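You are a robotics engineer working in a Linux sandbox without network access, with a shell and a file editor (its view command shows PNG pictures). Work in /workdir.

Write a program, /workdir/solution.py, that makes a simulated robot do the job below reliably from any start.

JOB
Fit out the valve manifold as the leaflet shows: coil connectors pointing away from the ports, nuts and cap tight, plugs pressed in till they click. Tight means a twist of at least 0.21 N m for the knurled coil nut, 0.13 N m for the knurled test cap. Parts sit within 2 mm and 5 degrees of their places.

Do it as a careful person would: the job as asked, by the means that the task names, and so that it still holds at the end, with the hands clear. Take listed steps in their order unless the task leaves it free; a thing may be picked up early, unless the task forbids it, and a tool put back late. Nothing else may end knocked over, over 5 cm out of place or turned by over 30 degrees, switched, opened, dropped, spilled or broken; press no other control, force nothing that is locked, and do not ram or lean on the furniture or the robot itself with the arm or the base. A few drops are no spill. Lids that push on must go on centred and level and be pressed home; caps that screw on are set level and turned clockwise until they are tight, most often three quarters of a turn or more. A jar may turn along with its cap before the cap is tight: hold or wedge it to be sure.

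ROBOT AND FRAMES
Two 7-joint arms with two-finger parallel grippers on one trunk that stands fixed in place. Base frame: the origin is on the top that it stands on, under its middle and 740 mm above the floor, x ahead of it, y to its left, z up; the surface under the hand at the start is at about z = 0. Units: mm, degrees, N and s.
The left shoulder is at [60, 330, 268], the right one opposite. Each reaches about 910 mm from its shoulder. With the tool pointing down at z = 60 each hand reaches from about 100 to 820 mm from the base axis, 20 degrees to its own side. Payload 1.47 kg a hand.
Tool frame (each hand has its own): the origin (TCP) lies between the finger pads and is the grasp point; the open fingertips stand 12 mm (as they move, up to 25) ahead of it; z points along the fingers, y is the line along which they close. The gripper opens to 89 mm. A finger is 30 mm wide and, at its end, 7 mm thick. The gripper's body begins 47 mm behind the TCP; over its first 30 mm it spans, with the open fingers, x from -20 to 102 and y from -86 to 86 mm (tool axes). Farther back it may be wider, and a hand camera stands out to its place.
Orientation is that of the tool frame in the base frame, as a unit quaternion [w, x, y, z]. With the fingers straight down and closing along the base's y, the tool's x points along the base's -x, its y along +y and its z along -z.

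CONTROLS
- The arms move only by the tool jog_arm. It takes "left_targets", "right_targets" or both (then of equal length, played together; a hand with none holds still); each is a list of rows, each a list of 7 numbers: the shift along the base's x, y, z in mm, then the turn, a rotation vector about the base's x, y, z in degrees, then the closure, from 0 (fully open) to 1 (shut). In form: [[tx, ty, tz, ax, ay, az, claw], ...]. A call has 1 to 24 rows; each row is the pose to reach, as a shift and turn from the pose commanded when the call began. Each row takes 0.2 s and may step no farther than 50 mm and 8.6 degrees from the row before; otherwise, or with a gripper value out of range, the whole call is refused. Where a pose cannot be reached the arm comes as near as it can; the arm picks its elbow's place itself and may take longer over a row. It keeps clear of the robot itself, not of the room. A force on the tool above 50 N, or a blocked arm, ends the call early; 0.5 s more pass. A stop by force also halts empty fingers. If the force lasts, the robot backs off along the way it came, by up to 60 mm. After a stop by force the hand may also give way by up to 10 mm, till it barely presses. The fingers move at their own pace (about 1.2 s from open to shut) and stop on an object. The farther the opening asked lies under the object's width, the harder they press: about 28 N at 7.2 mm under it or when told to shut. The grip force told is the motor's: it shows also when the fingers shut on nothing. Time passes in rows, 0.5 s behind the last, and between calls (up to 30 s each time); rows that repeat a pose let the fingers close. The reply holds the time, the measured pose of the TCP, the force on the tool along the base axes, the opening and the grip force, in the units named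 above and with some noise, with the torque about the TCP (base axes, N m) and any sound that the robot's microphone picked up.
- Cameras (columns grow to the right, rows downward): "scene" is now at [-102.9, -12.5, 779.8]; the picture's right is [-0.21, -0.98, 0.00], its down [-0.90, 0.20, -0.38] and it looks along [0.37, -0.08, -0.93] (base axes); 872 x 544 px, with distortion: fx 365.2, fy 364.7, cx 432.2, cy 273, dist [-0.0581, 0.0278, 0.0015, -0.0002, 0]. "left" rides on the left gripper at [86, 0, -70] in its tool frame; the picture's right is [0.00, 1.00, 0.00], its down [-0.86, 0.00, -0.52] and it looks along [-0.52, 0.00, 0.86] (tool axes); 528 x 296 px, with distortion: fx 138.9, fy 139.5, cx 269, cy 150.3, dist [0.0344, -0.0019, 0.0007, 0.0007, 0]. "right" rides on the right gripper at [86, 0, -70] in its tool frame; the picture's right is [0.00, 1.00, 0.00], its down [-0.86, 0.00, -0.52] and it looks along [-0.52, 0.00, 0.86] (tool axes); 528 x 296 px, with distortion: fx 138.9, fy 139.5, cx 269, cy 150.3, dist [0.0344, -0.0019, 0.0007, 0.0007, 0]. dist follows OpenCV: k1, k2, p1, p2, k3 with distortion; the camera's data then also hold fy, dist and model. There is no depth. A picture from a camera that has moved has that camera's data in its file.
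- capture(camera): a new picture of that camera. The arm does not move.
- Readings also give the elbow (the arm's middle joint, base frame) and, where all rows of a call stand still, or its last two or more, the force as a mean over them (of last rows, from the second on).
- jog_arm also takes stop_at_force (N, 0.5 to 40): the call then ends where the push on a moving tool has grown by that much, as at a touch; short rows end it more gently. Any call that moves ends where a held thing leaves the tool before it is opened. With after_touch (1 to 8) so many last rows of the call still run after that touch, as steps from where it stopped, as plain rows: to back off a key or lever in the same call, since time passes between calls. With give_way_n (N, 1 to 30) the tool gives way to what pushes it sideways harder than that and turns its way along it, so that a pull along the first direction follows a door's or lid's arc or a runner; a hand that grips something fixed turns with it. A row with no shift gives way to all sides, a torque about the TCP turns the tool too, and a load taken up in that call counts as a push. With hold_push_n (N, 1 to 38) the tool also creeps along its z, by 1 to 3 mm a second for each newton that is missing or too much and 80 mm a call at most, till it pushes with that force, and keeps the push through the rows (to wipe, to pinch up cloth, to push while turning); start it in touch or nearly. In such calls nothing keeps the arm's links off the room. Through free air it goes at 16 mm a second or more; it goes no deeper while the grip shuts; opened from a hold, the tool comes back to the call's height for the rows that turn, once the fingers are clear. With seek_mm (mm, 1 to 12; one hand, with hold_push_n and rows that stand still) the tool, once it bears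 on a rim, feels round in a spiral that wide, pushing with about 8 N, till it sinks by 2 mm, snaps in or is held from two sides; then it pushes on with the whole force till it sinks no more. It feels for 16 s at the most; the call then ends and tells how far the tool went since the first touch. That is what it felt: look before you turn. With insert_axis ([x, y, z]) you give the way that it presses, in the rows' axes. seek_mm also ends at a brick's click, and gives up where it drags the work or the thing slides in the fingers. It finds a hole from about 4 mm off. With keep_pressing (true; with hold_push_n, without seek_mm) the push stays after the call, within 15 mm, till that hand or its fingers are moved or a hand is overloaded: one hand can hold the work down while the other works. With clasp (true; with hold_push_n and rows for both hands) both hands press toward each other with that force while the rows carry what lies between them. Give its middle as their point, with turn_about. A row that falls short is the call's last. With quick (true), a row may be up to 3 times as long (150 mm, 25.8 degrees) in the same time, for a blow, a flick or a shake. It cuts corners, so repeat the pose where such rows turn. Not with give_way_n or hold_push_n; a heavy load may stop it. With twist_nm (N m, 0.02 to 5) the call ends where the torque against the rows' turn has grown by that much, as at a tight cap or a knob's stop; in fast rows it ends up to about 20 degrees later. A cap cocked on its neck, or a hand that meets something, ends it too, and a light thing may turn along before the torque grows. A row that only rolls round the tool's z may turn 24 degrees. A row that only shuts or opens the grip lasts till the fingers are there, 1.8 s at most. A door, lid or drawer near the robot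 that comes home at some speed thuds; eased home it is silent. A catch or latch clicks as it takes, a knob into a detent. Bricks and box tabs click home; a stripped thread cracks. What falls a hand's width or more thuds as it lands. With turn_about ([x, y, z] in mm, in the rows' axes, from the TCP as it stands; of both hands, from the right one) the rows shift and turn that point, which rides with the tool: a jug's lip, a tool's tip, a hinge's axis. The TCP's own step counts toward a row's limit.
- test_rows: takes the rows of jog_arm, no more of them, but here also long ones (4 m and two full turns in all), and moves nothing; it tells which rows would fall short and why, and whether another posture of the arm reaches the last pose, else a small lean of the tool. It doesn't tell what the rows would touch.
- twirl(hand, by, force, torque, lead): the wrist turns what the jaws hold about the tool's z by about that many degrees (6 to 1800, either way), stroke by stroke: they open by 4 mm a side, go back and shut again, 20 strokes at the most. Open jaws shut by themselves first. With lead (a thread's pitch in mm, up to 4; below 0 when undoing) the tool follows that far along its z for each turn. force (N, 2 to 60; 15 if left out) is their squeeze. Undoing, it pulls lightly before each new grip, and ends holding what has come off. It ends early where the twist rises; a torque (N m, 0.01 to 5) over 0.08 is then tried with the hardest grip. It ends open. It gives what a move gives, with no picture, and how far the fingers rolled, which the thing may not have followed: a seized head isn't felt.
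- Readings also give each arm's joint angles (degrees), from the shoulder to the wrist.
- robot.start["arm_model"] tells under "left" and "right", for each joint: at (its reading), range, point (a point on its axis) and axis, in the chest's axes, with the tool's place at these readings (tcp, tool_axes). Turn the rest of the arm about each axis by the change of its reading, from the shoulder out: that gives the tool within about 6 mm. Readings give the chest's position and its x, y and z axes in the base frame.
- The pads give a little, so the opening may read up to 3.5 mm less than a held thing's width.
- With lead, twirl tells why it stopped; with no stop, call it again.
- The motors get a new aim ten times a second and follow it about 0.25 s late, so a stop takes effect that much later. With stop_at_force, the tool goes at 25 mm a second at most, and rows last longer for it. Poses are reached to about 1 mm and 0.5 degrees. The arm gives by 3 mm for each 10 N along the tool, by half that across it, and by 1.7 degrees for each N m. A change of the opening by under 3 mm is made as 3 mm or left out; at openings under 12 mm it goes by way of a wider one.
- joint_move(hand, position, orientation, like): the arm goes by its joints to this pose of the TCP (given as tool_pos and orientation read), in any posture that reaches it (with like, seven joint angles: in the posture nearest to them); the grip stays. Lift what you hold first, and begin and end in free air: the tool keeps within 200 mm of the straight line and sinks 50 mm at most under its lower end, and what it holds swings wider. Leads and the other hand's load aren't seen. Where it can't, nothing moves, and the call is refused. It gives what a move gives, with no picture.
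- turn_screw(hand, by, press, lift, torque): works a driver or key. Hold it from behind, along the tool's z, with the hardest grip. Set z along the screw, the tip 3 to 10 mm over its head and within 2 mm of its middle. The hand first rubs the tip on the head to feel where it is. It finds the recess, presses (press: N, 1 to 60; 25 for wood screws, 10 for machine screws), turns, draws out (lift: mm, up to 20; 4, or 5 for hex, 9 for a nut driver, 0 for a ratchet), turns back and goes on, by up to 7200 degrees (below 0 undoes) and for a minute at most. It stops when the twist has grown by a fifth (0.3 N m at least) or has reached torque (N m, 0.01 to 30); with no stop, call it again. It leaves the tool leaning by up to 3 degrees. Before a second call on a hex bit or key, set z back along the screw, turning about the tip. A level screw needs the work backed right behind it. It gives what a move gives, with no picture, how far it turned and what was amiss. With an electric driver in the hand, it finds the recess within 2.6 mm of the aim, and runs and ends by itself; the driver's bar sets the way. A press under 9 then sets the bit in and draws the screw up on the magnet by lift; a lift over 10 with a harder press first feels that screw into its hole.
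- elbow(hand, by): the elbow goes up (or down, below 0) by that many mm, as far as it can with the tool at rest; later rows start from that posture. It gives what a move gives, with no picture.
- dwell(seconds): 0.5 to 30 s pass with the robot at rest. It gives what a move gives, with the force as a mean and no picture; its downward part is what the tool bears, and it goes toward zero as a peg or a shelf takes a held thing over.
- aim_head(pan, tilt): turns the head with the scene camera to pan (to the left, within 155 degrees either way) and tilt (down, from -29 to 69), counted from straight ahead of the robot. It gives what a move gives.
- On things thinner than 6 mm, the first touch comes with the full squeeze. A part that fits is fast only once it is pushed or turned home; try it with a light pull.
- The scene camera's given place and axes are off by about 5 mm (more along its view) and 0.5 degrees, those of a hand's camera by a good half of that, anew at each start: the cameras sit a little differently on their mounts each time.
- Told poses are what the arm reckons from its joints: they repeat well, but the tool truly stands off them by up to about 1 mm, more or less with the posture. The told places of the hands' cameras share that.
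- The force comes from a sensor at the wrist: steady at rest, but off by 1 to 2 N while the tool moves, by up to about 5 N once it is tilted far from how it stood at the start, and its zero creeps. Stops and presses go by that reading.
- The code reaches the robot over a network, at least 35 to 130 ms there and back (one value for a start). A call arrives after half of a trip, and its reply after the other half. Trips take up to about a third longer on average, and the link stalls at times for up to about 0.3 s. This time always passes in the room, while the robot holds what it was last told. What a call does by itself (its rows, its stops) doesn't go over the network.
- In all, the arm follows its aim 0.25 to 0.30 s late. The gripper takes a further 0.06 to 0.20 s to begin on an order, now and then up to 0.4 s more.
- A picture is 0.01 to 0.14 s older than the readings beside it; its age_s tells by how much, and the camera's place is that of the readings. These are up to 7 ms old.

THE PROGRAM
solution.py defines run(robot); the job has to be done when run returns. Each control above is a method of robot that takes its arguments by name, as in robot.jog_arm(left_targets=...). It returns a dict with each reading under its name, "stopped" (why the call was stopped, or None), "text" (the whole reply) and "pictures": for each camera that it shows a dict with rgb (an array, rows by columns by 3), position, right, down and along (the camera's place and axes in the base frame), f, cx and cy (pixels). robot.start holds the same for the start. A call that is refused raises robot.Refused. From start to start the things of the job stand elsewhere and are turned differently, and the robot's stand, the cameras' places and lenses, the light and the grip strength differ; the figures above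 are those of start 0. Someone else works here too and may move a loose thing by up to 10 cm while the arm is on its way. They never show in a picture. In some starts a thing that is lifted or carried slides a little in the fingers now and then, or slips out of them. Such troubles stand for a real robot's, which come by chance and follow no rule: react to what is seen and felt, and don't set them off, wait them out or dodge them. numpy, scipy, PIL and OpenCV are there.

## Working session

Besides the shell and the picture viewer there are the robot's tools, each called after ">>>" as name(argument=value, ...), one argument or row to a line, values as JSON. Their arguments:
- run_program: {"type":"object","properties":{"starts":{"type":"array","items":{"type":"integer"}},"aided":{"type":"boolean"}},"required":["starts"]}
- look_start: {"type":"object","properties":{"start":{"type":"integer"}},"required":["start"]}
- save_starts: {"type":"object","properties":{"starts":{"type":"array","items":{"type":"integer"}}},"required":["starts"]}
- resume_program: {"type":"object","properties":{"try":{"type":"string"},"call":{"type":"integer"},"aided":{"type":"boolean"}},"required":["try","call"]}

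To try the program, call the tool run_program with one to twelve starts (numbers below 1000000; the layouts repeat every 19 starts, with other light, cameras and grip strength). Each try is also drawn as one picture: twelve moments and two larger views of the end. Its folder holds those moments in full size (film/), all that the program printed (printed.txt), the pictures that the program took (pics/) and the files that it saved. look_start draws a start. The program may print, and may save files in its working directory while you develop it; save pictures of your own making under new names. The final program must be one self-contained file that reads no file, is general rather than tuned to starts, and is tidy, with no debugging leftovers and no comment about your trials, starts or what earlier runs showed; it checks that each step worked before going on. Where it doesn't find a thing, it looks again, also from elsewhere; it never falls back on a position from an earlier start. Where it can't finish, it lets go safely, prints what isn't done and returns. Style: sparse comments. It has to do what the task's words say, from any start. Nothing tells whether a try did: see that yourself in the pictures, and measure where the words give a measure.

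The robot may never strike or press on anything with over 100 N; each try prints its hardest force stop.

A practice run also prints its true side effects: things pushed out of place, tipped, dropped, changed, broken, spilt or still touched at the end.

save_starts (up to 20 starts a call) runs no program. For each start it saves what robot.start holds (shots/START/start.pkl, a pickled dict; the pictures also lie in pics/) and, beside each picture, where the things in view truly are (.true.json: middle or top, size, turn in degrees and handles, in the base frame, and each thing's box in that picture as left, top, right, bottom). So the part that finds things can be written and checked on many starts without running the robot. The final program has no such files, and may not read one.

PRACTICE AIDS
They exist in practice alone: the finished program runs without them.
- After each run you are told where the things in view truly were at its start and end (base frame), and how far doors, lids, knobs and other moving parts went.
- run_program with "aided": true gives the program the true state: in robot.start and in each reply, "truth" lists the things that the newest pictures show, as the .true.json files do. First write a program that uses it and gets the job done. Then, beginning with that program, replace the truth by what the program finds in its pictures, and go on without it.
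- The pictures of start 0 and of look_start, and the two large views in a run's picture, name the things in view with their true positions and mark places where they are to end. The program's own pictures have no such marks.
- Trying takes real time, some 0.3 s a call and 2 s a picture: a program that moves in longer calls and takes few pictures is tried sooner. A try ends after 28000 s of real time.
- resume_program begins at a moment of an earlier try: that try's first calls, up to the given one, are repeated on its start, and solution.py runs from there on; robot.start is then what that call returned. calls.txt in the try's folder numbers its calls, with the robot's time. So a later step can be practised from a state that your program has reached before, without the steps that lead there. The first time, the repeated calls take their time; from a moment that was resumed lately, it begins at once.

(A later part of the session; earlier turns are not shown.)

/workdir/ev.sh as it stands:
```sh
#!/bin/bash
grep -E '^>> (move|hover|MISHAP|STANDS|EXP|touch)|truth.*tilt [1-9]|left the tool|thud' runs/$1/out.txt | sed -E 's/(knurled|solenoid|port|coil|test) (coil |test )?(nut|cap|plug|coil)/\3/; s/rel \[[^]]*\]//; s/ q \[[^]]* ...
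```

>>> run_program(
  starts=[39,40,41,42,43,44,45,46,47,48,49,50],
  aided=true,
)

```text
start 39: the program ran to its end; ended at 1799 s after 589 calls; force stops 0; side effects: none; picture: runs/027_start39/film.png
truly, at the start (base frame, mm): solenoid coil middle [438.0, -120.0, 22.0], turned -18.0 degrees; solenoid coil middle [162.0, 196.0, 22.0], turned 135.0 degrees; solenoid coil middle [296.0, 233.0, 22.0], turned -72.0 degrees; knurled coil nut middle [263.0, -339.0, 8.0], turned -36.0 degrees; knurled coil nut middle [175.0, -317.0, 8.0], turned -175.0 degrees; knurled coil nut middle [387.0, -300.0, 8.0], turned -114.0 degrees; knurled test cap middle [359.0, 86.0, 10.0], turned -96.0 degrees; port plug middle [151.0, 46.0, 12.0], turned -124.0 degrees; port plug middle [134.0, -202.0, 12.0], turned -158.0 degrees; port plug middle [178.0, -271.0, 12.0], turned -73.0 degrees; port plug middle [337.0, 132.0, 12.0], turned 149.0 degrees; leaflet middle [596.0, -68.0, 133.0], turned -93.0 degrees; valve manifold middle [265.0, -50.0, 50.0], turned -90.0 degrees
truly, at the end (base frame, mm): solenoid coil middle [167.0, -357.0, 22.0], turned -140.0 degrees; solenoid coil middle [301.0, -50.0, 65.0], turned -90.0 degrees; solenoid coil middle [301.0, 12.0, 65.0], turned -90.0 degrees; knurled coil nut middle [262.0, -330.0, 8.0], turned -37.0 degrees; knurled coil nut middle [176.0, -314.0, 8.0], turned -177.0 degrees; knurled coil nut middle [387.0, -300.0, 8.0], turned -114.0 degrees; knurled test cap middle [359.0, 86.0, 10.0], turned -96.0 degrees; port plug middle [151.0, 46.0, 12.0], turned -124.0 degrees; port plug middle [134.0, -202.0, 12.0], turned -158.0 degrees; port plug middle [178.0, -271.0, 12.0], turned -73.0 degrees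; port plug middle [337.0, 132.0, 12.0], turned 149.0 degrees; insulating tape middle [600.0, -600.0, 10.0], turned -90.0 degrees; box of nitrile gloves middle [620.0, 480.0, 33.0], turned -84.0 degrees
Stopped: no coil was found that a hand can take. Not done: grey coil, grey nut, grey nut, grey nut, yellow cap, red plug, blue plug, yellow plug, yellow plug

start 40: the program ran to its end; ended at 1548 s after 665 calls; force stops 0; side effects: none; picture: runs/027_start40/film.png
truly, at the start (base frame, mm): solenoid coil middle [199.0, 344.0, 22.0], turned 76.0 degrees; solenoid coil middle [288.0, 144.0, 22.0], turned 91.0 degrees; solenoid coil middle [442.0, -48.0, 22.0], turned -79.0 degrees; knurled coil nut middle [386.0, -108.0, 8.0], turned 84.0 degrees; knurled coil nut middle [130.0, -159.0, 8.0], turned -7.0 degrees; knurled coil nut middle [355.0, -300.0, 8.0], turned 14.0 degrees; knurled test cap middle [424.0, 36.0, 10.0], turned 112.0 degrees; port plug middle [369.0, -1.0, 12.0], turned -29.0 degrees; port plug middle [104.0, -11.0, 12.0], turned -47.0 degrees; port plug middle [321.0, -445.0, 12.0], turned 157.0 degrees; port plug middle [363.0, 89.0, 12.0], turned 78.0 degrees; valve manifold middle [265.0, -50.0, 50.0], turned -90.0 degrees; leaflet middle [588.0, -49.0, 133.0], turned -89.0 degrees; box of nitrile gloves middle [620.0, 480.0, 33.0], turned -84.0 degrees
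truly, at the end (base frame, mm): solenoid coil middle [300.0, -112.0, 65.0], turned -90.0 degrees; solenoid coil middle [300.0, -50.0, 65.0], turned -90.0 degrees; solenoid coil middle [300.0, 12.0, 65.0], turned -90.0 degrees; knurled coil nut middle [291.0, 12.0, 95.0], turned -174.0 degrees; knurled coil nut middle [291.0, -112.0, 95.0], turned -26.0 degrees; knurled coil nut middle [291.0, -50.0, 95.0], turned -118.0 degrees; knurled test cap middle [233.0, -50.0, 61.0], turned 106.0 degrees; port plug middle [233.0, 24.0, 38.0], turned -57.0 degrees; port plug middle [233.0, -11.0, 38.0], turned -57.0 degrees; port plug middle [233.0, -124.0, 38.0], turned -129.0 degrees; port plug middle [233.0, -89.0, 38.0], turned 63.0 degrees; insulating tape middle [600.0, -600.0, 10.0], turned -90.0 degrees; box of nitrile gloves middle [620.0, 480.0, 33.0], turned -84.0 degrees

start 41: the program ran to its end; ended at 973 s after 422 calls; force stops 0; side effects: none; picture: runs/027_start41/film.png
truly, at the start (base frame, mm): solenoid coil middle [101.0, 122.0, 22.0], turned 79.0 degrees; solenoid coil middle [409.0, 152.0, 22.0], turned -122.0 degrees; solenoid coil middle [274.0, 373.0, 22.0], turned -157.0 degrees; knurled coil nut middle [231.0, -250.0, 8.0], turned 173.0 degrees; knurled coil nut middle [369.0, -172.0, 8.0], turned -107.0 degrees; knurled coil nut middle [431.0, -235.0, 8.0], turned -64.0 degrees; knurled test cap middle [315.0, 286.0, 10.0], turned 144.0 degrees; port plug middle [161.0, -302.0, 12.0], turned -178.0 degrees; port plug middle [312.0, -314.0, 12.0], turned 23.0 degrees; port plug middle [113.0, 39.0, 12.0], turned 15.0 degrees; port plug middle [263.0, -102.0, 12.0], turned 146.0 degrees; leaflet middle [577.0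, -9.0, 133.0], turned -88.0 degrees; valve manifold middle [265.0, 50.0, 50.0], turned -90.0 degrees
truly, at the end (base frame, mm): solenoid coil middle [301.0, -12.0, 65.0], turned -90.0 degrees; solenoid coil middle [301.0, 50.0, 65.0], turned -90.0 degrees; solenoid coil middle [301.0, 112.0, 65.0], turned -90.0 degrees; knurled coil nut middle [291.0, -12.0, 95.0], turned -98.0 degrees; knurled coil nut middle [291.0, 112.0, 95.0], turned -29.0 degrees; knurled coil nut middle [291.0, 50.0, 95.0], turned 44.0 degrees; knurled test cap middle [233.0, 50.0, 61.0], turned 168.0 degrees; port plug middle [233.0, 124.0, 38.0], turned -59.0 degrees; port plug middle [233.0, 89.0, 38.0], turned 74.0 degrees; port plug middle [233.0, 11.0, 38.0], turned -121.0 degrees; port plug middle [233.0, -24.0, 38.0], turned 147.0 degrees; box of nitrile gloves middle [620.0, 580.0, 33.0], turned -84.0 degrees; insulating tape middle [600.0, -500.0, 10.0], turned -90.0 degrees

start 42: the program ran to its end; ended at 1422 s after 653 calls; force stops 0; side effects: none; picture: runs/027_start42/film.png
truly, at the start (base frame, mm): solenoid coil middle [117.0, 201.0, 22.0], turned 134.0 degrees; solenoid coil middle [402.0, 183.0, 22.0], turned -26.0 degrees; knurled coil nut middle [142.0, 73.0, 8.0], turned 48.0 degrees; knurled coil nut middle [376.0, -160.0, 8.0], turned -5.0 degrees; knurled coil nut middle [266.0, -54.0, 8.0], turned -101.0 degrees; knurled test cap middle [286.0, 414.0, 10.0], turned -108.0 degrees; port plug middle [404.0, 49.0, 12.0], turned 145.0 degrees; port plug middle [74.0, 102.0, 12.0], turned 12.0 degrees; port plug middle [77.0, -36.0, 12.0], turned 117.0 degrees; port plug middle [86.0, -115.0, 12.0], turned -146.0 degrees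; leaflet middle [564.0, 194.0, 133.0], turned -85.0 degrees; valve manifold middle [265.0, 150.0, 50.0], turned -90.0 degrees; box of nitrile gloves middle [620.0, 680.0, 33.0], turned -84.0 degrees
truly, at the end (base frame, mm): solenoid coil middle [301.0, 88.0, 65.0], turned -88.0 degrees; solenoid coil middle [300.0, 150.0, 65.0], turned -90.0 degrees; solenoid coil middle [300.0, 212.0, 65.0], turned -90.0 degrees; knurled coil nut middle [291.0, 150.0, 95.0], turned 115.0 degrees; knurled coil nut middle [291.0, 212.0, 95.0], turned 90.0 degrees; knurled coil nut middle [291.0, 88.0, 95.0], turned -171.0 degrees; knurled test cap middle [233.0, 150.0, 61.0], turned -173.0 degrees; port plug middle [233.0, 224.0, 38.0], turned 153.0 degrees; port plug middle [233.0, 189.0, 38.0], turned 73.0 degrees; port plug middle [233.0, 76.0, 38.0], turned 167.0 degrees; port plug middle [233.0, 111.0, 38.0], turned 169.0 degrees; box of nitrile gloves middle [620.0, 680.0, 33.0], turned -84.0 degrees; insulating tape middle [600.0, -400.0, 10.0], turned -90.0 degrees

start 43: the program ran to its end; ended at 1263 s after 544 calls; force stops 0; side effects: none; picture: runs/027_start43/film.png
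truly, at the start (base frame, mm): solenoid coil middle [371.0, 242.0, 22.0], turned -8.0 degrees; solenoid coil middle [124.0, 148.0, 22.0], turned 142.0 degrees; solenoid coil middle [393.0, 338.0, 22.0], turned -149.0 degrees; knurled coil nut middle [427.0, -14.0, 8.0], turned -68.0 degrees; knurled coil nut middle [261.0, -247.0, 8.0], turned 62.0 degrees; knurled coil nut middle [140.0, -67.0, 8.0], turned 130.0 degrees; knurled test cap middle [262.0, 212.0, 10.0], turned 135.0 degrees; port plug middle [231.0, -184.0, 12.0], turned 123.0 degrees; port plug middle [113.0, -15.0, 12.0], turned 118.0 degrees; port plug middle [384.0, -126.0, 12.0], turned 28.0 degrees; port plug middle [159.0, -263.0, 12.0], turned 128.0 degrees; leaflet middle [593.0, -30.0, 133.0], turned -92.0 degrees; valve manifold middle [265.0, 50.0, 50.0], turned -90.0 degrees; box of nitrile gloves middle [620.0, 580.0, 33.0], turned -84.0 degrees
truly, at the end (base frame, mm): solenoid coil middle [301.0, 112.0, 65.0], turned -90.0 degrees; solenoid coil middle [301.0, 50.0, 65.0], turned -90.0 degrees; solenoid coil middle [300.0, -12.0, 65.0], turned -90.0 degrees; knurled coil nut middle [291.0, 50.0, 95.0], turned 63.0 degrees; knurled coil nut middle [291.0, 112.0, 95.0], turned -147.0 degrees; knurled coil nut middle [291.0, -12.0, 95.0], turned 78.0 degrees; knurled test cap middle [233.0, 50.0, 61.0], turned 138.0 degrees; port plug middle [233.0, 124.0, 38.0], turned 151.0 degrees; port plug middle [233.0, 89.0, 38.0], turned -85.0 degrees; port plug middle [233.0, -24.0, 38.0], turned 56.0 degrees; port plug middle [233.0, 11.0, 38.0], turned 158.0 degrees; box of nitrile gloves middle [620.0, 580.0, 33.0], turned -84.0 degrees; insulating tape middle [600.0, -500.0, 10.0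], turned -90.0 degrees

start 44: the program ran to its end; ended at 2513 s after 1045 calls; force stops 0; side effects: none; picture: runs/027_start44/film.png
truly, at the start (base frame, mm): solenoid coil middle [251.0, 617.0, 22.0], turned -38.0 degrees; solenoid coil middle [9.0, 488.0, 22.0], turned 103.0 degrees; knurled coil nut middle [5.0, 125.0, 8.0], turned 125.0 degrees; knurled coil nut middle [95.0, 232.0, 8.0], turned -162.0 degrees; knurled coil nut middle [190.0, 9.0, 8.0], turned 93.0 degrees; knurled test cap middle [337.0, 446.0, 10.0], turned -6.0 degrees; port plug middle [344.0, 84.0, 12.0], turned 19.0 degrees; port plug middle [81.0, -50.0, 12.0], turned 40.0 degrees; port plug middle [262.0, -38.0, 12.0], turned 58.0 degrees; port plug middle [340.0, 388.0, 12.0], turned -48.0 degrees; leaflet middle [544.0, 323.0, 133.0], turned -87.0 degrees; valve manifold middle [215.0, 300.0, 50.0], turned -90.0 degrees; insulating tape middle [550.0, -250.0, 10.0], turned -90.0 degrees
truly, at the end (base frame, mm): solenoid coil middle [250.0, 237.0, 65.0], turned -91.0 degrees; solenoid coil middle [250.0, 300.0, 65.0], turned -91.0 degrees; solenoid coil middle [251.0, 362.0, 65.0], turned -90.0 degrees; knurled coil nut middle [241.0, 238.0, 95.0], turned -165.0 degrees; knurled coil nut middle [241.0, 300.0, 95.0], turned -37.0 degrees; knurled coil nut middle [241.0, 362.0, 95.0], turned -116.0 degrees; knurled test cap middle [183.0, 300.0, 61.0], turned -66.0 degrees; port plug middle [183.0, 374.0, 38.0], turned 79.0 degrees; port plug middle [-86.0, -191.0, 12.0], turned 40.0 degrees; port plug middle [262.0, -38.0, 12.0], turned 58.0 degrees; port plug middle [340.0, 388.0, 12.0], turned -48.0 degrees; box of nitrile gloves middle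 [570.0, 830.0, 33.0], turned -84.0 degrees; leaflet middle [544.0, 323.0, 133.0], turned -87.0 degrees; valve manifold middle [215.0, 300.0, 50.0], turned -90.0 degrees
Stopped: no plug was found that a hand can take. Not done: blue plug, yellow plug, yellow plug

start 45: the program ran to its end; ended at 919 s after 403 calls; force stops 0; side effects: none; picture: runs/027_start45/film.png
truly, at the start (base frame, mm): solenoid coil middle [90.0, -94.0, 22.0], turned -92.0 degrees; solenoid coil middle [441.0, 79.0, 22.0], turned 1.0 degrees; solenoid coil middle [365.0, 125.0, 22.0], turned -48.0 degrees; knurled coil nut middle [324.0, -538.0, 8.0], turned 150.0 degrees; knurled coil nut middle [387.0, -161.0, 8.0], turned -95.0 degrees; knurled coil nut middle [426.0, -260.0, 8.0], turned -115.0 degrees; knurled test cap middle [331.0, 209.0, 10.0], turned 129.0 degrees; port plug middle [160.0, -142.0, 12.0], turned -65.0 degrees; port plug middle [386.0, -353.0, 12.0], turned -116.0 degrees; port plug middle [295.0, -309.0, 12.0], turned 62.0 degrees; port plug middle [59.0, -159.0, 12.0], turned -166.0 degrees; leaflet middle [577.0, -182.0, 133.0], turned -93.0 degrees; valve manifold middle [265.0, -150.0, 50.0], turned -90.0 degrees
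truly, at the end (base frame, mm): solenoid coil middle [300.0, -212.0, 65.0], turned -89.0 degrees; solenoid coil middle [301.0, -150.0, 65.0], turned -91.0 degrees; solenoid coil middle [300.0, -88.0, 65.0], turned -91.0 degrees; knurled coil nut middle [291.0, -150.0, 95.0], turned -63.0 degrees; knurled coil nut middle [291.0, -88.0, 95.0], turned -84.0 degrees; knurled coil nut middle [291.0, -212.0, 95.0], turned -112.0 degrees; knurled test cap middle [233.0, -150.0, 61.0], turned 111.0 degrees; port plug middle [233.0, -76.0, 38.0], turned -73.0 degrees; port plug middle [233.0, -111.0, 38.0], turned -60.0 degrees; port plug middle [233.0, -189.0, 38.0], turned 96.0 degrees; port plug middle [233.0, -224.0, 38.0], turned -100.0 degrees; insulating tape middle [600.0, -700.0, 10.0], turned -90.0 degrees

start 46: the program ran to its end; ended at 2122 s after 674 calls; force stops 0; side effects: none; picture: runs/027_start46/film.png
truly, at the start (base frame, mm): solenoid coil middle [225.0, -311.0, 22.0], turned 49.0 degrees; solenoid coil middle [249.0, 299.0, 22.0], turned 134.0 degrees; solenoid coil middle [376.0, 76.0, 22.0], turned 15.0 degrees; knurled coil nut middle [309.0, -474.0, 8.0], turned 26.0 degrees; knurled coil nut middle [323.0, -269.0, 8.0], turned 129.0 degrees; knurled coil nut middle [429.0, -149.0, 8.0], turned -142.0 degrees; knurled test cap middle [434.0, -13.0, 10.0], turned -68.0 degrees; port plug middle [372.0, -74.0, 12.0], turned -15.0 degrees; port plug middle [476.0, -418.0, 12.0], turned 30.0 degrees; port plug middle [403.0, -214.0, 12.0], turned -137.0 degrees; port plug middle [423.0, -80.0, 12.0], turned -157.0 degrees; leaflet middle [583.0, -133.0, 133.0], turned -91.0 degrees; valve manifold middle [265.0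, -100.0, 50.0], turned -90.0 degrees; insulating tape middle [600.0, -650.0, 10.0], turned -90.0 degrees
truly, at the end (base frame, mm): solenoid coil middle [340.0, 27.0, 19.0], turned -124.0 degrees; solenoid coil middle [301.0, -100.0, 65.0], turned -90.0 degrees; solenoid coil middle [300.0, -38.0, 65.0], turned -90.0 degrees; knurled coil nut middle [309.0, -474.0, 8.0], turned 26.0 degrees; knurled coil nut middle [323.0, -269.0, 8.0], turned 129.0 degrees; knurled coil nut middle [429.0, -149.0, 8.0], turned -142.0 degrees; knurled test cap middle [434.0, -13.0, 10.0], turned -68.0 degrees; port plug middle [398.0, -125.0, 12.0], turned -21.0 degrees; port plug middle [476.0, -418.0, 12.0], turned 30.0 degrees; port plug middle [403.0, -214.0, 12.0], turned -137.0 degrees; port plug middle [423.0, -80.0, 12.0], turned -157.0 degrees; insulating tape middle [600.0, -650.0, 10.0], turned -90.0 degrees; box of nitrile gloves middle [620.0, 430.0, 33.0], turned -84.0 degrees
Stopped: no coil was found that a hand can take. Not done: grey coil, grey nut, grey nut, grey nut, yellow cap, red plug, blue plug, yellow plug, yellow plug

start 47: the program ran to its end; ended at 2071 s after 753 calls; force stops 0; side effects: sm coil1 was dropped, not set down; picture: runs/027_start47/film.png
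truly, at the start (base frame, mm): solenoid coil middle [319.0, 322.0, 22.0], turned 24.0 degrees; solenoid coil middle [117.0, 70.0, 22.0], turned 96.0 degrees; solenoid coil middle [424.0, 304.0, 22.0], turned -49.0 degrees; knurled coil nut middle [274.0, -173.0, 8.0], turned 149.0 degrees; knurled coil nut middle [442.0, 60.0, 8.0], turned -136.0 degrees; knurled coil nut middle [89.0, -143.0, 8.0], turned -98.0 degrees; knurled test cap middle [164.0, 193.0, 10.0], turned -84.0 degrees; port plug middle [305.0, -228.0, 12.0], turned 154.0 degrees; port plug middle [108.0, -14.0, 12.0], turned -132.0 degrees; port plug middle [355.0, -311.0, 12.0], turned 27.0 degrees; port plug middle [141.0, -205.0, 12.0], turned 132.0 degrees; leaflet middle [599.0, 158.0, 133.0], turned -89.0 degrees; valve manifold middle [265.0, 50.0, 50.0], turned -90.0 degrees; box of nitrile gloves middle [620.0, 580.0, 33.0], turned -84.0 degrees
truly, at the end (base frame, mm): solenoid coil middle [300.0, -12.0, 65.0], turned -91.0 degrees; solenoid coil middle [300.0, 50.0, 65.0], turned -91.0 degrees; solenoid coil middle [301.0, 112.0, 65.0], turned -90.0 degrees; knurled coil nut middle [291.0, 112.0, 95.0], turned -113.0 degrees; knurled coil nut middle [291.0, 50.0, 95.0], turned 90.0 degrees; knurled coil nut middle [291.0, -12.0, 95.0], turned -56.0 degrees; knurled test cap middle [233.0, 50.0, 61.0], turned -26.0 degrees; port plug middle [233.0, 124.0, 38.0], turned 170.0 degrees; port plug middle [233.0, 89.0, 38.0], turned -133.0 degrees; port plug middle [233.0, 11.0, 38.0], turned 86.0 degrees; port plug middle [233.0, -24.0, 38.0], turned -155.0 degrees; box of nitrile gloves middle [620.0, 580.0, 33.0], turned -84.0 degrees; insulating tape middle [600.0, -500.0, 10.0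], turned -90.0 degrees

start 48: the program ran to its end; ended at 1665 s after 523 calls; force stops 0; side effects: none; picture: runs/027_start48/film.png
truly, at the start (base frame, mm): solenoid coil middle [429.0, 340.0, 22.0], turned -24.0 degrees; solenoid coil middle [26.0, 99.0, 22.0], turned 142.0 degrees; solenoid coil middle [405.0, 197.0, 22.0], turned -60.0 degrees; knurled coil nut middle [52.0, -192.0, 8.0], turned 22.0 degrees; knurled coil nut middle [385.0, -364.0, 8.0], turned -4.0 degrees; knurled coil nut middle [225.0, -369.0, 8.0], turned 165.0 degrees; knurled test cap middle [192.0, 274.0, 10.0], turned 167.0 degrees; port plug middle [401.0, -73.0, 12.0], turned -21.0 degrees; port plug middle [264.0, -216.0, 12.0], turned -116.0 degrees; port plug middle [316.0, -419.0, 12.0], turned -54.0 degrees; port plug middle [350.0, -277.0, 12.0], turned -126.0 degrees; leaflet middle [587.0, -58.0, 133.0], turned -94.0 degrees; valve manifold middle [265.0, -50.0, 50.0], turned -90.0 degrees
truly, at the end (base frame, mm): solenoid coil middle [429.0, 340.0, 22.0], turned -24.0 degrees; solenoid coil middle [94.0, 72.0, 19.0], turned -87.0 degrees; solenoid coil middle [301.0, 12.0, 65.0], turned -90.0 degrees; knurled coil nut middle [52.0, -192.0, 8.0], turned 22.0 degrees; knurled coil nut middle [385.0, -364.0, 8.0], turned -4.0 degrees; knurled coil nut middle [225.0, -369.0, 8.0], turned 165.0 degrees; knurled test cap middle [192.0, 274.0, 10.0], turned 167.0 degrees; port plug middle [401.0, -73.0, 12.0], turned -21.0 degrees; port plug middle [264.0, -216.0, 12.0], turned -116.0 degrees; port plug middle [316.0, -419.0, 12.0], turned -54.0 degrees; port plug middle [350.0, -277.0, 12.0], turned -126.0 degrees; insulating tape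 middle [600.0, -600.0, 10.0], turned -90.0 degrees; box of nitrile gloves middle [620.0, 480.0, 33.0], turned -84.0 degrees
Stopped: the part is not where it was seen. Not done: green coil, grey coil, grey nut, grey nut, grey nut, yellow cap, red plug, blue plug, yellow plug, yellow plug

start 49: the program ran to its end; ended at 1017 s after 447 calls; force stops 0; side effects: none; picture: runs/027_start49/film.png
truly, at the start (base frame, mm): solenoid coil middle [102.0, 151.0, 22.0], turned -56.0 degrees; solenoid coil middle [300.0, 254.0, 22.0], turned -29.0 degrees; solenoid coil middle [213.0, 453.0, 22.0], turned 131.0 degrees; knurled coil nut middle [286.0, -162.0, 8.0], turned 120.0 degrees; knurled coil nut middle [88.0, -232.0, 8.0], turned 152.0 degrees; knurled coil nut middle [389.0, -256.0, 8.0], turned -105.0 degrees; knurled test cap middle [397.0, 217.0, 10.0], turned -24.0 degrees; port plug middle [91.0, -75.0, 12.0], turned -165.0 degrees; port plug middle [232.0, -220.0, 12.0], turned -113.0 degrees; port plug middle [429.0, -180.0, 12.0], turned 173.0 degrees; port plug middle [42.0, -135.0, 12.0], turned 125.0 degrees; leaflet middle [589.0, 106.0, 133.0], turned -88.0 degrees; valve manifold middle [265.0, 50.0, 50.0], turned -90.0 degrees
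truly, at the end (base frame, mm): solenoid coil middle [301.0, -12.0, 65.0], turned -90.0 degrees; solenoid coil middle [300.0, 50.0, 65.0], turned -91.0 degrees; solenoid coil middle [301.0, 112.0, 65.0], turned -90.0 degrees; knurled coil nut middle [291.0, 50.0, 95.0], turned -155.0 degrees; knurled coil nut middle [291.0, -12.0, 95.0], turned 125.0 degrees; knurled coil nut middle [291.0, 112.0, 95.0], turned -18.0 degrees; knurled test cap middle [233.0, 50.0, 61.0], turned -9.0 degrees; port plug middle [233.0, 124.0, 38.0], turned -25.0 degrees; port plug middle [233.0, 89.0, 38.0], turned -53.0 degrees; port plug middle [233.0, 11.0, 38.0], turned 165.0 degrees; port plug middle [233.0, -24.0, 38.0], turned 90.0 degrees; box of nitrile gloves middle [620.0, 580.0, 33.0], turned -84.0 degrees; insulating tape middle [600.0, -500.0, 10.0], turned -90.0 degrees

start 50: the program ran to its end; ended at 2534 s after 1015 calls; force stops 0; side effects: sm coil1 was dropped, not set down; sm coil3 was dropped, not set down; picture: runs/027_start50/film.png
truly, at the start (base frame, mm): solenoid coil middle [385.0, 162.0, 22.0], turned -61.0 degrees; solenoid coil middle [382.0, 310.0, 22.0], turned -153.0 degrees; solenoid coil middle [291.0, -126.0, 22.0], turned -55.0 degrees; knurled coil nut middle [154.0, 141.0, 8.0], turned 138.0 degrees; knurled coil nut middle [438.0, -88.0, 8.0], turned 177.0 degrees; knurled coil nut middle [346.0, -288.0, 8.0], turned 7.0 degrees; knurled test cap middle [362.0, 386.0, 10.0], turned 22.0 degrees; port plug middle [115.0, 16.0, 12.0], turned 174.0 degrees; port plug middle [440.0, -139.0, 12.0], turned 36.0 degrees; port plug middle [43.0, -175.0, 12.0], turned -151.0 degrees; port plug middle [434.0, 42.0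, 12.0], turned 118.0 degrees; leaflet middle [584.0, 50.0, 133.0], turned -90.0 degrees; valve manifold middle [265.0, 50.0, 50.0], turned -90.0 degrees
truly, at the end (base frame, mm): solenoid coil middle [301.0, 112.0, 65.0], turned -90.0 degrees; solenoid coil middle [301.0, 50.0, 65.0], turned -91.0 degrees; solenoid coil middle [301.0, -12.0, 65.0], turned -90.0 degrees; knurled coil nut middle [291.0, 50.0, 95.0], turned -135.0 degrees; knurled coil nut middle [439.0, -93.0, 8.0], turned 176.0 degrees; knurled coil nut middle [291.0, 112.0, 95.0], turned 137.0 degrees; knurled test cap middle [362.0, 386.0, 10.0], turned 22.0 degrees; port plug middle [115.0, 16.0, 12.0], turned 174.0 degrees; port plug middle [440.0, -139.0, 12.0], turned 36.0 degrees; port plug middle [43.0, -175.0, 12.0], turned -151.0 degrees; port plug middle [433.0, -62.0, 12.0], turned 58.0 degrees; box of nitrile gloves middle [620.0, 580.0, 33.0], turned -84.0 degrees; insulating tape middle [600.0, -500.0, 10.0], turned -90.0 degrees
Stopped: the part is not where it was seen. Not done: grey nut, yellow cap, red plug, blue plug, yellow plug, yellow plug
```

```bash
cd /workdir; for s in 39 46 48; do echo == $s; ./ev.sh 027_start$s 125 | grep -v '^touch' | awk '!seen[$0]++' | head -24; done
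```

```text
== 39
move coil grey right 0.01 [287.1 229.4 46.1 129.8 0 ] [292.5 11.2 89.1 124.1 0 ] 0 True 
hover coil grey 0.80 [287 229.2 22 ] up=[0 0 1.] yaw 18 [-0.2 -0.2 0 ]
move coil green left 1.76 [163.6 195.9 50.3 97.1 -30 ] [388.1 210 50.3 200.1 -30 ] 0 False 
hover coil green 0.81 [169.5 202.1 22 ] up=[0 0 1.] yaw -135 [0.1 0.4 0 ]
move coil green left 0.02 [381.6 208.5 46.1 199.9 0 ] [291.6 -50.5 89.1 238.5 0 ] 0 True 
hover coil green 0.81 [381.5 208.5 22 ] up=[0 0 1.] yaw -0 [-0.1 -0 0 ]
 truth coil [299, -50, 133] yaw -90 tilt 1 [111, 155]
move coil grey left 0.24 [435.6 -130.5 46.1 121.4 0 ] [292 -113.2 89.1 62.1 0 ] 0 True 
hover coil grey 0.79 [435.7 -130.3 22 ] up=[0 0 1.] yaw 71 [0.1 0.1 0 ]
EXP slip row 7
#99 jog l t199 [346.8, -118.6, 175.2] yaw 25 tilt -0.1 F [0.4, -0.1, 0.7] Mz 0.01 w 46.7 thud 
MISHAP the part slipped out of the fingers
 truth coil [265, -226, 19] yaw -62 tilt 90 [0, 38]
move coil grey right 0.04 [265.1 -226.8 31.1 92.9 -38 ] [331.2 -398.4 29.2 238.1 52 ] 0 False up=[0 1 0.] yaw -60
hover coil grey 0.80 [264.8 -220.3 19 ] up=[0 1 0.] yaw -74 [4.4 -1.8 0 ]
 truth coil [340, -390, 29] yaw -136 tilt 90 [0, 57]
move coil grey right 0.9 [334.9 -386 32.9 325.2 -30 ] [211.9 -431.3 30 268.3 60 ] 0 False up=[1 0 0.] yaw -46
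hover coil grey 0.83 [339.9 -390.6 19 ] up=[1 0 0.] yaw -46 [-0.5 1.2 0 ]
move coil grey right 1.54 [223.4 -417.1 49.1 82.3 15 ] [287.9 -113.2 92.1 136.1 15 ] 0 True 
hover coil grey 0.78 [220.5 -420.6 22 ] up=[0 0 1.] yaw -125 [-0.5 -0.2 0 ]
EXP slip row 5
#153 jog r t326 [319.8, -380.2, 175.6] yaw 79.1 tilt 15.5 F [0.1, -0.1, -0.4] Mz -0.01 w 46.7 thud 
MISHAP the part is not where it was seen
MISHAP no coil was found that a hand can take
== 46
move coil grey right 0.04 [378.4 68.2 46.1 234.2 0 ] [290.4 -37.7 89.1 128 0 ] 0 True 
hover coil grey 0.82 [378.5 68 22 ] up=[0 0 1.] yaw -255 [0.1 -0.2 0 ]
#42 jog r t88 [376.1, 63.7, 175.5] yaw -80 tilt -0.3 F [-0.1, -0.1, -0.1] Mz 0 w 0 stopped in row 4 (right hand): the held th
MISHAP the part slipped out of the fingers
 truth coil [392, 89, 22] yaw 11 tilt 44 [-14, 57]
move coil grey right 0.17 [390.3 97.1 46.1 216.6 0 ] [290.4 -37.7 89.1 308 0 ] 0 True 
hover coil grey 0.58 [390.6 93.3 22 ] up=[0 0 1.] yaw -80 [0.2 -3.8 0 ]
 truth coil [294, -38, 133] yaw 90 tilt 44 [97, 169]
MISHAP the coil did not go down over its stem
move coil grey right 0.02 [324.4 210.7 46.1 180.1 0 ] [290.8 -37.1 89.1 127.9 0 ] 0 True 
hover coil grey 0.82 [324.7 210.4 22 ] up=[0 0 1.] yaw 64 [0.3 -0.3 -0 ]
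EXP slip row 11
#80 jog r t174 [290.8, -37.8, 175] yaw 179.5 tilt 0.1 F [0.1, -0.1, -0.1] Mz -0.01 w 46.8 thud 
move coil grey right 1.1 [233.4 -314.4 48.7 225.3 -12 ] [287.6 -37.1 91.7 307.6 -12 ] 0 True 
MISHAP the part lies otherwise than it seemed
move coil grey right 1.1 [234.3 -318.8 48.7 136.4 -12 ] [287.6 -37.1 91.7 307.6 -12 ] 0 True 
hover coil grey 0.81 [231.3 -317 22 ] up=[0 0 1.] yaw -222 [-0.4 -0.3 0 ]
EXP slip row 4
#104 jog r t229 [320.6, -300.6, 174.9] yaw 152.2 tilt -12.4 F [-0.2, 0.4, 0] Mz 0.02 w 46.8 thud 
 truth coil [359, -120, 29] yaw 80 tilt 90 [0, 57]
move coil grey right 1.41 [373.1 -123.1 35.9 144.1 -30 ] [380.5 316.1 27.5 208.5 60 ] 0 False up=[-0 0 -1.] yaw -182
hover coil grey 0.69 [365.1 -122.8 22 ] up=[-0 0 -1.] yaw -182 [0 0 0.]
move coil grey left 0.08 [379.9 333.2 46.1 91.4 0 ] [290.8 -37.1 89.1 237.5 0 ] 0 True 
hover coil grey 0.80 [379.5 333.8 22 ] up=[0 0 1.] yaw -88 [-0.4 0.6 0 ]
== 48
move coil grey right 0.01 [397.4 192.2 46.1 152.8 0 ] [292.9 11.5 89.1 123.9 0 ] 0 True 
hover coil grey 0.80 [397.6 192 22 ] up=[0 0 1.] yaw 30 [0.2 -0.1 0 ]
EXP slip row 3
MISHAP the part slipped out of the fingers
move coil grey right 0.01 [397.8 192.8 46.1 153.7 0 ] [292.9 11.5 89.1 123.9 0 ] 0 True 
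hover coil grey 0.80 [397.5 192.5 22 ] up=[0 0 1.] yaw 30 [-0.4 -0.4 0 ]
move coil green right 1.99 [32.1 105.8 46.1 139.7 0 ] [292.1 -50.4 89.1 309.9 0 ] 0 True 
hover coil green 0.80 [31.9 105.4 22 ] up=[0 0 1.] yaw -127 [-0.2 -0.3 0 ]
#75 jog r t160 [75.1, 105.4, 175.3] yaw -132.4 tilt 0.1 F [-0.1, -0.2, 0.1] Mz -0.01 w 0 stopped in row 5 (right hand): the h
 truth coil [94, 72, 19] yaw -87 tilt 90 [0, 38]
MISHAP the part is not where it was seen
MISHAP no coil was found that a hand can take
```

```bash
cd /workdir && for s in 47 50; do echo == $s; ./ev.sh 027_start$s 125 | grep -v '^touch' | grep -v '^hover' | uniq | head -48; done
```

```text
== 47
move coil grey left 0.12 [323.4 312.4 46.1 297.4 0 ] [290.3 110.3 89.1 223.8 0 ] 0 True 
EXP slip row 5
#42 jog l t93 [323.1, 249.5, 175.1] yaw -102.7 tilt 0.3 F [0.1, 0, 0] Mz -0.01 w 46.8 thud 
MISHAP the part slipped out of the fingers
move coil grey left 0 [417.6 297.6 46.1 225.8 0 ] [290.3 110.3 89.1 223.8 0 ] 0 True 
 truth coil [300, 111, 133] yaw -90 tilt 1 [111, 155]
move coil green left 0.64 [127.1 69.4 46.1 81.7 0 ] [291.4 49.3 89.1 230.2 0 ] 0 True 
 truth coil [415, 165, 19] yaw -37 tilt 90 [0, 38]
move coil grey left 4 [407.9 169.8 34.4 170.5 0 ] [380 390 34.4 208 0 ] 0 False up=[0 1 0.] yaw -34
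 truth coil [415, 165, 19] yaw -37 tilt 90 [0, 38]
EXP slip row 7
#99 jog l t213 [391.4, 270.1, 174.4] yaw 177.6 tilt 0.3 F [0.2, 0, 0] Mz 0 w 52.7 thud 
MISHAP the part slipped out of the fingers
 truth coil [396, 206, 19] yaw -14 tilt 90 [0, 38]
move coil grey left 4 [387.6 207.2 34.4 184.9 0 ] [380 390 34.4 208 0 ] 0 False up=[0 -1 0.] yaw -16
 truth coil [396, 206, 19] yaw -14 tilt 90 [0, 38]
 truth coil [387, 394, 19] yaw 39 tilt 90 [0, 38]
move coil grey left 0.36 [387.6 393.5 31.1 205.8 -38 ] [216.9 -258.3 29.2 180 52 ] 0 False up=[0 -1 0.] yaw 37
 truth coil [387, 394, 19] yaw 39 tilt 90 [0, 38]
EXP slip row 11
#130 jog l t273 [361.5, 145.4, 175.1] yaw 164.4 tilt -7.8 F [0.2, 0, -0.2] Mz -0.01 w 52.7 thud 
MISHAP the part slipped out of the fingers
 truth coil [493, 79, 24] yaw 168 tilt 90 [-4, 51]
move coil grey left 1.54 [476.4 78 31.1 59.8 -38 ] [216.9 -258.3 29.2 180 52 ] 0 False up=[0 1 0.] yaw -151
 truth coil [493, 79, 24] yaw 168 tilt 90 [-4, 51]
MISHAP the fingers did not close on the part
 truth coil [492, 81, 23] yaw 170 tilt 90 [-3, 50]
MISHAP no coil was found that a hand can take
 truth coil [492, 81, 23] yaw 170 tilt 90 [-3, 50]
move coil grey left 4.86 [469.2 73.2 52.6 91.6 -25 ] [384.8 385.2 52.6 125 -25 ] 0 False up=[-1 0 0.] yaw 60
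 truth coil [492, 81, 23] yaw 170 tilt 90 [-3, 50]
MISHAP the part lies otherwise than it seemed
 truth coil [492, 81, 23] yaw 170 tilt 90 [-3, 50]
move coil grey right 6.61 [475.8 83.1 32.9 295 -25 ] [386.5 -149.8 32.9 152.5 -25 ] 0 False up=[0 -1 0.] yaw -20
 truth coil [492, 81, 23] yaw 170 tilt 90 [-3, 50]
 truth coil [361, -149, 18] yaw -178 tilt 90 [-9, 44]
move coil grey right 0.07 [356 -151 28.5 149.6 52 ] [309.2 -392.3 31.1 180 -38 ] 0 False up=[0 -1 0.] yaw -179
 truth coil [361, -149, 18] yaw -178 tilt 90 [-9, 44]
 truth coil [309, -392, 29] yaw -14 tilt 90 [0, 57]
move coil grey right 0.05 [306.8 -400.7 32.9 92.1 -30 ] [378.9 -163.9 30 237.8 60 ] 0 False up=[1 0 0.] yaw 76
 truth coil [309, -392, 29] yaw -14 tilt 90 [0, 57]
move coil grey left 0.03 [379.8 -151.2 46.1 141.5 0 ] [291.6 -12.7 89.1 235.5 0 ] 0 True 
move nut grey left 0.28 [275.1 -173.9 27.8 236 0 ] [292.8 111.3 114.8 320 0 ] 280 True 
move nut grey left 0.47 [442.4 59.7 27.8 68 0 ] [291.8 49.5 114.8 320 0 ] 280 True 
move nut grey right 1.37 [89.3 -140.2 30.3 166.2 -12 ] [222.8 -148.1 30.3 166.2 -12 ] 0 False 
move nut grey right 0.28 [218.7 -150.2 27.8 236 0 ] [291.4 -13 114.8 320 0 ] 280 True 
move cap yellow left 1.65 [166 188.4 30.5 180 -12 ] [221.1 -153.3 30.5 180 -12 ] 0 False 
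move cap yellow left 0.56 [218.9 -150.1 28 236 0 ] [231.8 48.9 79.3 292 0 ] 112 True 
== 50
move coil grey right 0.02 [285.2 -130.4 46.1 173.4 0 ] [292.9 112.7 89.1 117.6 0 ] 0 True 
EXP slip row 5
#42 jog r t91 [320, 32.2, 175.1] yaw -169.3 tilt 0.1 F [-0.1, -0.2, 0.1] Mz 0 w 46.8 thud 
MISHAP the part slipped out of the fingers
move coil grey right 0.02 [377.9 158.8 46.1 151.4 0 ] [292.9 112.7 89.1 117.6 0 ] 0 True 
EXP slip row 4
#56 jog r t125 [331.5, 122, 175.4] yaw -176.6 tilt 0.4 F [-0.2, 0.2, 0.4] Mz 0 w 46.8 thud 
MISHAP the part slipped out of the fingers
 truth coil [388, -178, 19] yaw -136 tilt 90 [0, 38]
move coil grey right 0.52 [388.8 -177.3 32.3 199.9 -30 ] [372 -469.3 27.5 150.9 60 ] 0 False up=[0 1 0.] yaw 45
 truth coil [388, -178, 19] yaw -136 tilt 90 [0, 38]
 truth coil [381, -480, 29] yaw -53 tilt 90 [0, 57]
move coil grey right 0.08 [383.1 -478.6 46.1 76.5 0 ] [292.9 112.7 89.1 117.6 0 ] 0 True 
 truth coil [381, -480, 29] yaw -53 tilt 90 [0, 57]
MISHAP the part lies otherwise than it seemed
 truth coil [381, -480, 29] yaw -53 tilt 90 [0, 57]
move coil grey right 0.01 [390.7 -474 31.6 240.4 -38 ] [339.7 -162.7 31.9 237.8 52 ] 0 False up=[1 0 0.] yaw -143
 truth coil [381, -480, 29] yaw -53 tilt 90 [0, 57]
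MISHAP the part lies otherwise than it seemed
 truth coil [381, -480, 29] yaw -53 tilt 90 [0, 57]
move coil grey right 0.01 [373 -487 28.9 243.5 52 ] [227.9 -204.1 34.7 180 -38 ] 0 False up=[1 0 0.] yaw 37
 truth coil [381, -480, 29] yaw -53 tilt 90 [0, 57]
#109 jog r t242 [371.8, -487.3, 175.4] yaw -143.4 tilt 44.6 F [0.8, -0.5, 0.4] Mz 0.13 w 0 stopped in row 6 (right hand): the
MISHAP the part slipped out of the fingers
 truth coil [426, 13, 19] yaw -87 tilt 90 [0, 38]
move coil grey left 0.51 [426.7 16.8 32.3 135 -30 ] [232.3 -204.9 27.5 94.6 60 ] 0 False up=[0 1 0.] yaw -86
 truth coil [426, 13, 19] yaw -87 tilt 90 [0, 38]
MISHAP the part lies otherwise than it seemed
 truth coil [426, 13, 19] yaw -87 tilt 90 [0, 38]
move coil grey left 0.44 [426.5 17 32.3 132.2 -30 ] [232.3 -204.9 27.5 94.6 60 ] 0 False up=[0 -1 0.] yaw -88
 truth coil [426, 13, 19] yaw -87 tilt 90 [0, 38]
 truth coil [220, -210, 29] yaw 22 tilt 90 [0, 57]
move coil grey right 0.59 [222.4 -208 46.1 241.6 0 ] [292.9 112.7 89.1 297.6 0 ] 0 True 
 truth coil [220, -210, 29] yaw 22 tilt 90 [0, 57]
MISHAP the part lies otherwise than it seemed
 truth coil [220, -210, 29] yaw 22 tilt 90 [0, 57]
move coil grey right 0.02 [225.7 -220.9 28.9 258.7 52 ] [227.9 -455.9 34.7 180 -38 ] 0 False up=[1 0 0.] yaw -248
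 truth coil [220, -210, 29] yaw 22 tilt 90 [0, 57]
move coil grey right 0.52 [223.1 -450.1 46.1 179.4 0 ] [292.9 112.7 89.1 117.6 0 ] 0 True 
 truth coil [300, 112, 124] yaw -90 tilt 4 [100, 148]
move coil green left 0.04 [378.3 320.3 46.1 118.5 0 ] [292.7 50.6 89.1 230.3 0 ] 0 True 
 truth coil [303, 51, 131] yaw -90 tilt 1 [108, 153]
 truth coil [315, -458, 18] yaw -143 tilt 90 [-9, 44]
move coil grey right 0.01 [312.4 -459.8 28.5 242.9 52 ] [228.9 -266.7 31.1 180 -38 ] 0 False up=[0 -1 0.] yaw -144
 truth coil [315, -458, 18] yaw -143 tilt 90 [-9, 44]
EXP slip row 4
#220 jog r t507 [312.5, -460.6, 176] yaw -143.9 tilt 34.1 F [0.7, -0.6, 0.6] Mz 0.1 w 52.7 thud 
MISHAP the part slipped out of the fingers
```

```bash
cd /workdir && for f in runs/027*/out.txt runs/024_start[13579]/out.txt runs/022*/out.txt; do echo -n "${f:5:11}: "; awk '/^>> move/{k=$3; h=($0~/True/)?"":"~"; up=($0~/up=/)?"T":""; if(k=="coil") printf "%s ", (up?up:(h?"m":"c"))} /EXP slip/{printf "[%s%s] ", k,$5} /left the tool/{printf "(%s) ", k}' $f | cut -c1-170; echo; done; ls runs/027_start47; cat runs/027_start47/printed.txt | head
```

```text
027_start39: c m c c [coil7] T T c [coil5] 

027_start40: c [coil4] c c c m c [nut7] [nut4] 

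027_start41: c c c c [nut4] [cap2] [plug3] 

027_start42: c m c c [nut2] [nut2] [cap5] 

027_start43: c c c c [coil7] c c c c c [nut11] [nut3] 

027_start44: m c c c [nut11] (nut) [cap3] [plug3] 

027_start45: c c m c [coil7] T c 

027_start46: c (coil) c c [coil11] c c [coil4] T c (coil) c c T T T T [coil7] T T (coil) T 

027_start47: c [coil5] c c T [coil7] T T [coil11] T T T T T c 

027_start48: c [coil3] c c (coil) 

027_start49: c [coil5] c c c [nut3] [nut11] 

027_start50: c [coil5] c [coil4] T c T T (coil) T T c T c c T [coil4] T T c T c 

024_start1/: c m m [coil4] c c [nut5] [nut3] 

024_start3/: c c c [nut4] [plug4] 

024_start5/: c c c [nut4] [nut5] [plug5] 

024_start7/: c c m c [nut2] [nut2] [nut4] 

024_start9/: c c c c [nut3] [nut7] (cap) [cap3] 

022_start0/: m m (coil) 

022_start10: c c c 

022_start11: c c c [cap2] [cap4] 

022_start12: c 

022_start13: c [coil4] c m c c [plug9] 

022_start14: c c c c m c 

022_start15: c c 

022_start18: c [coil2] T c [coil5] c T T T T [coil2] T [coil7] 

022_start2/: 
022_start4/: c m c c [cap9] 

022_start6/: m [coil5] c [coil4] m [coil9] c c [coil11] T T T T T T T T T T T T c T 

022_start8/: c c c [nut4] [plug7] [plug3] 

calls.txt
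film
film.png
log.pkz
out.txt
pics
printed.txt
solution.py
```

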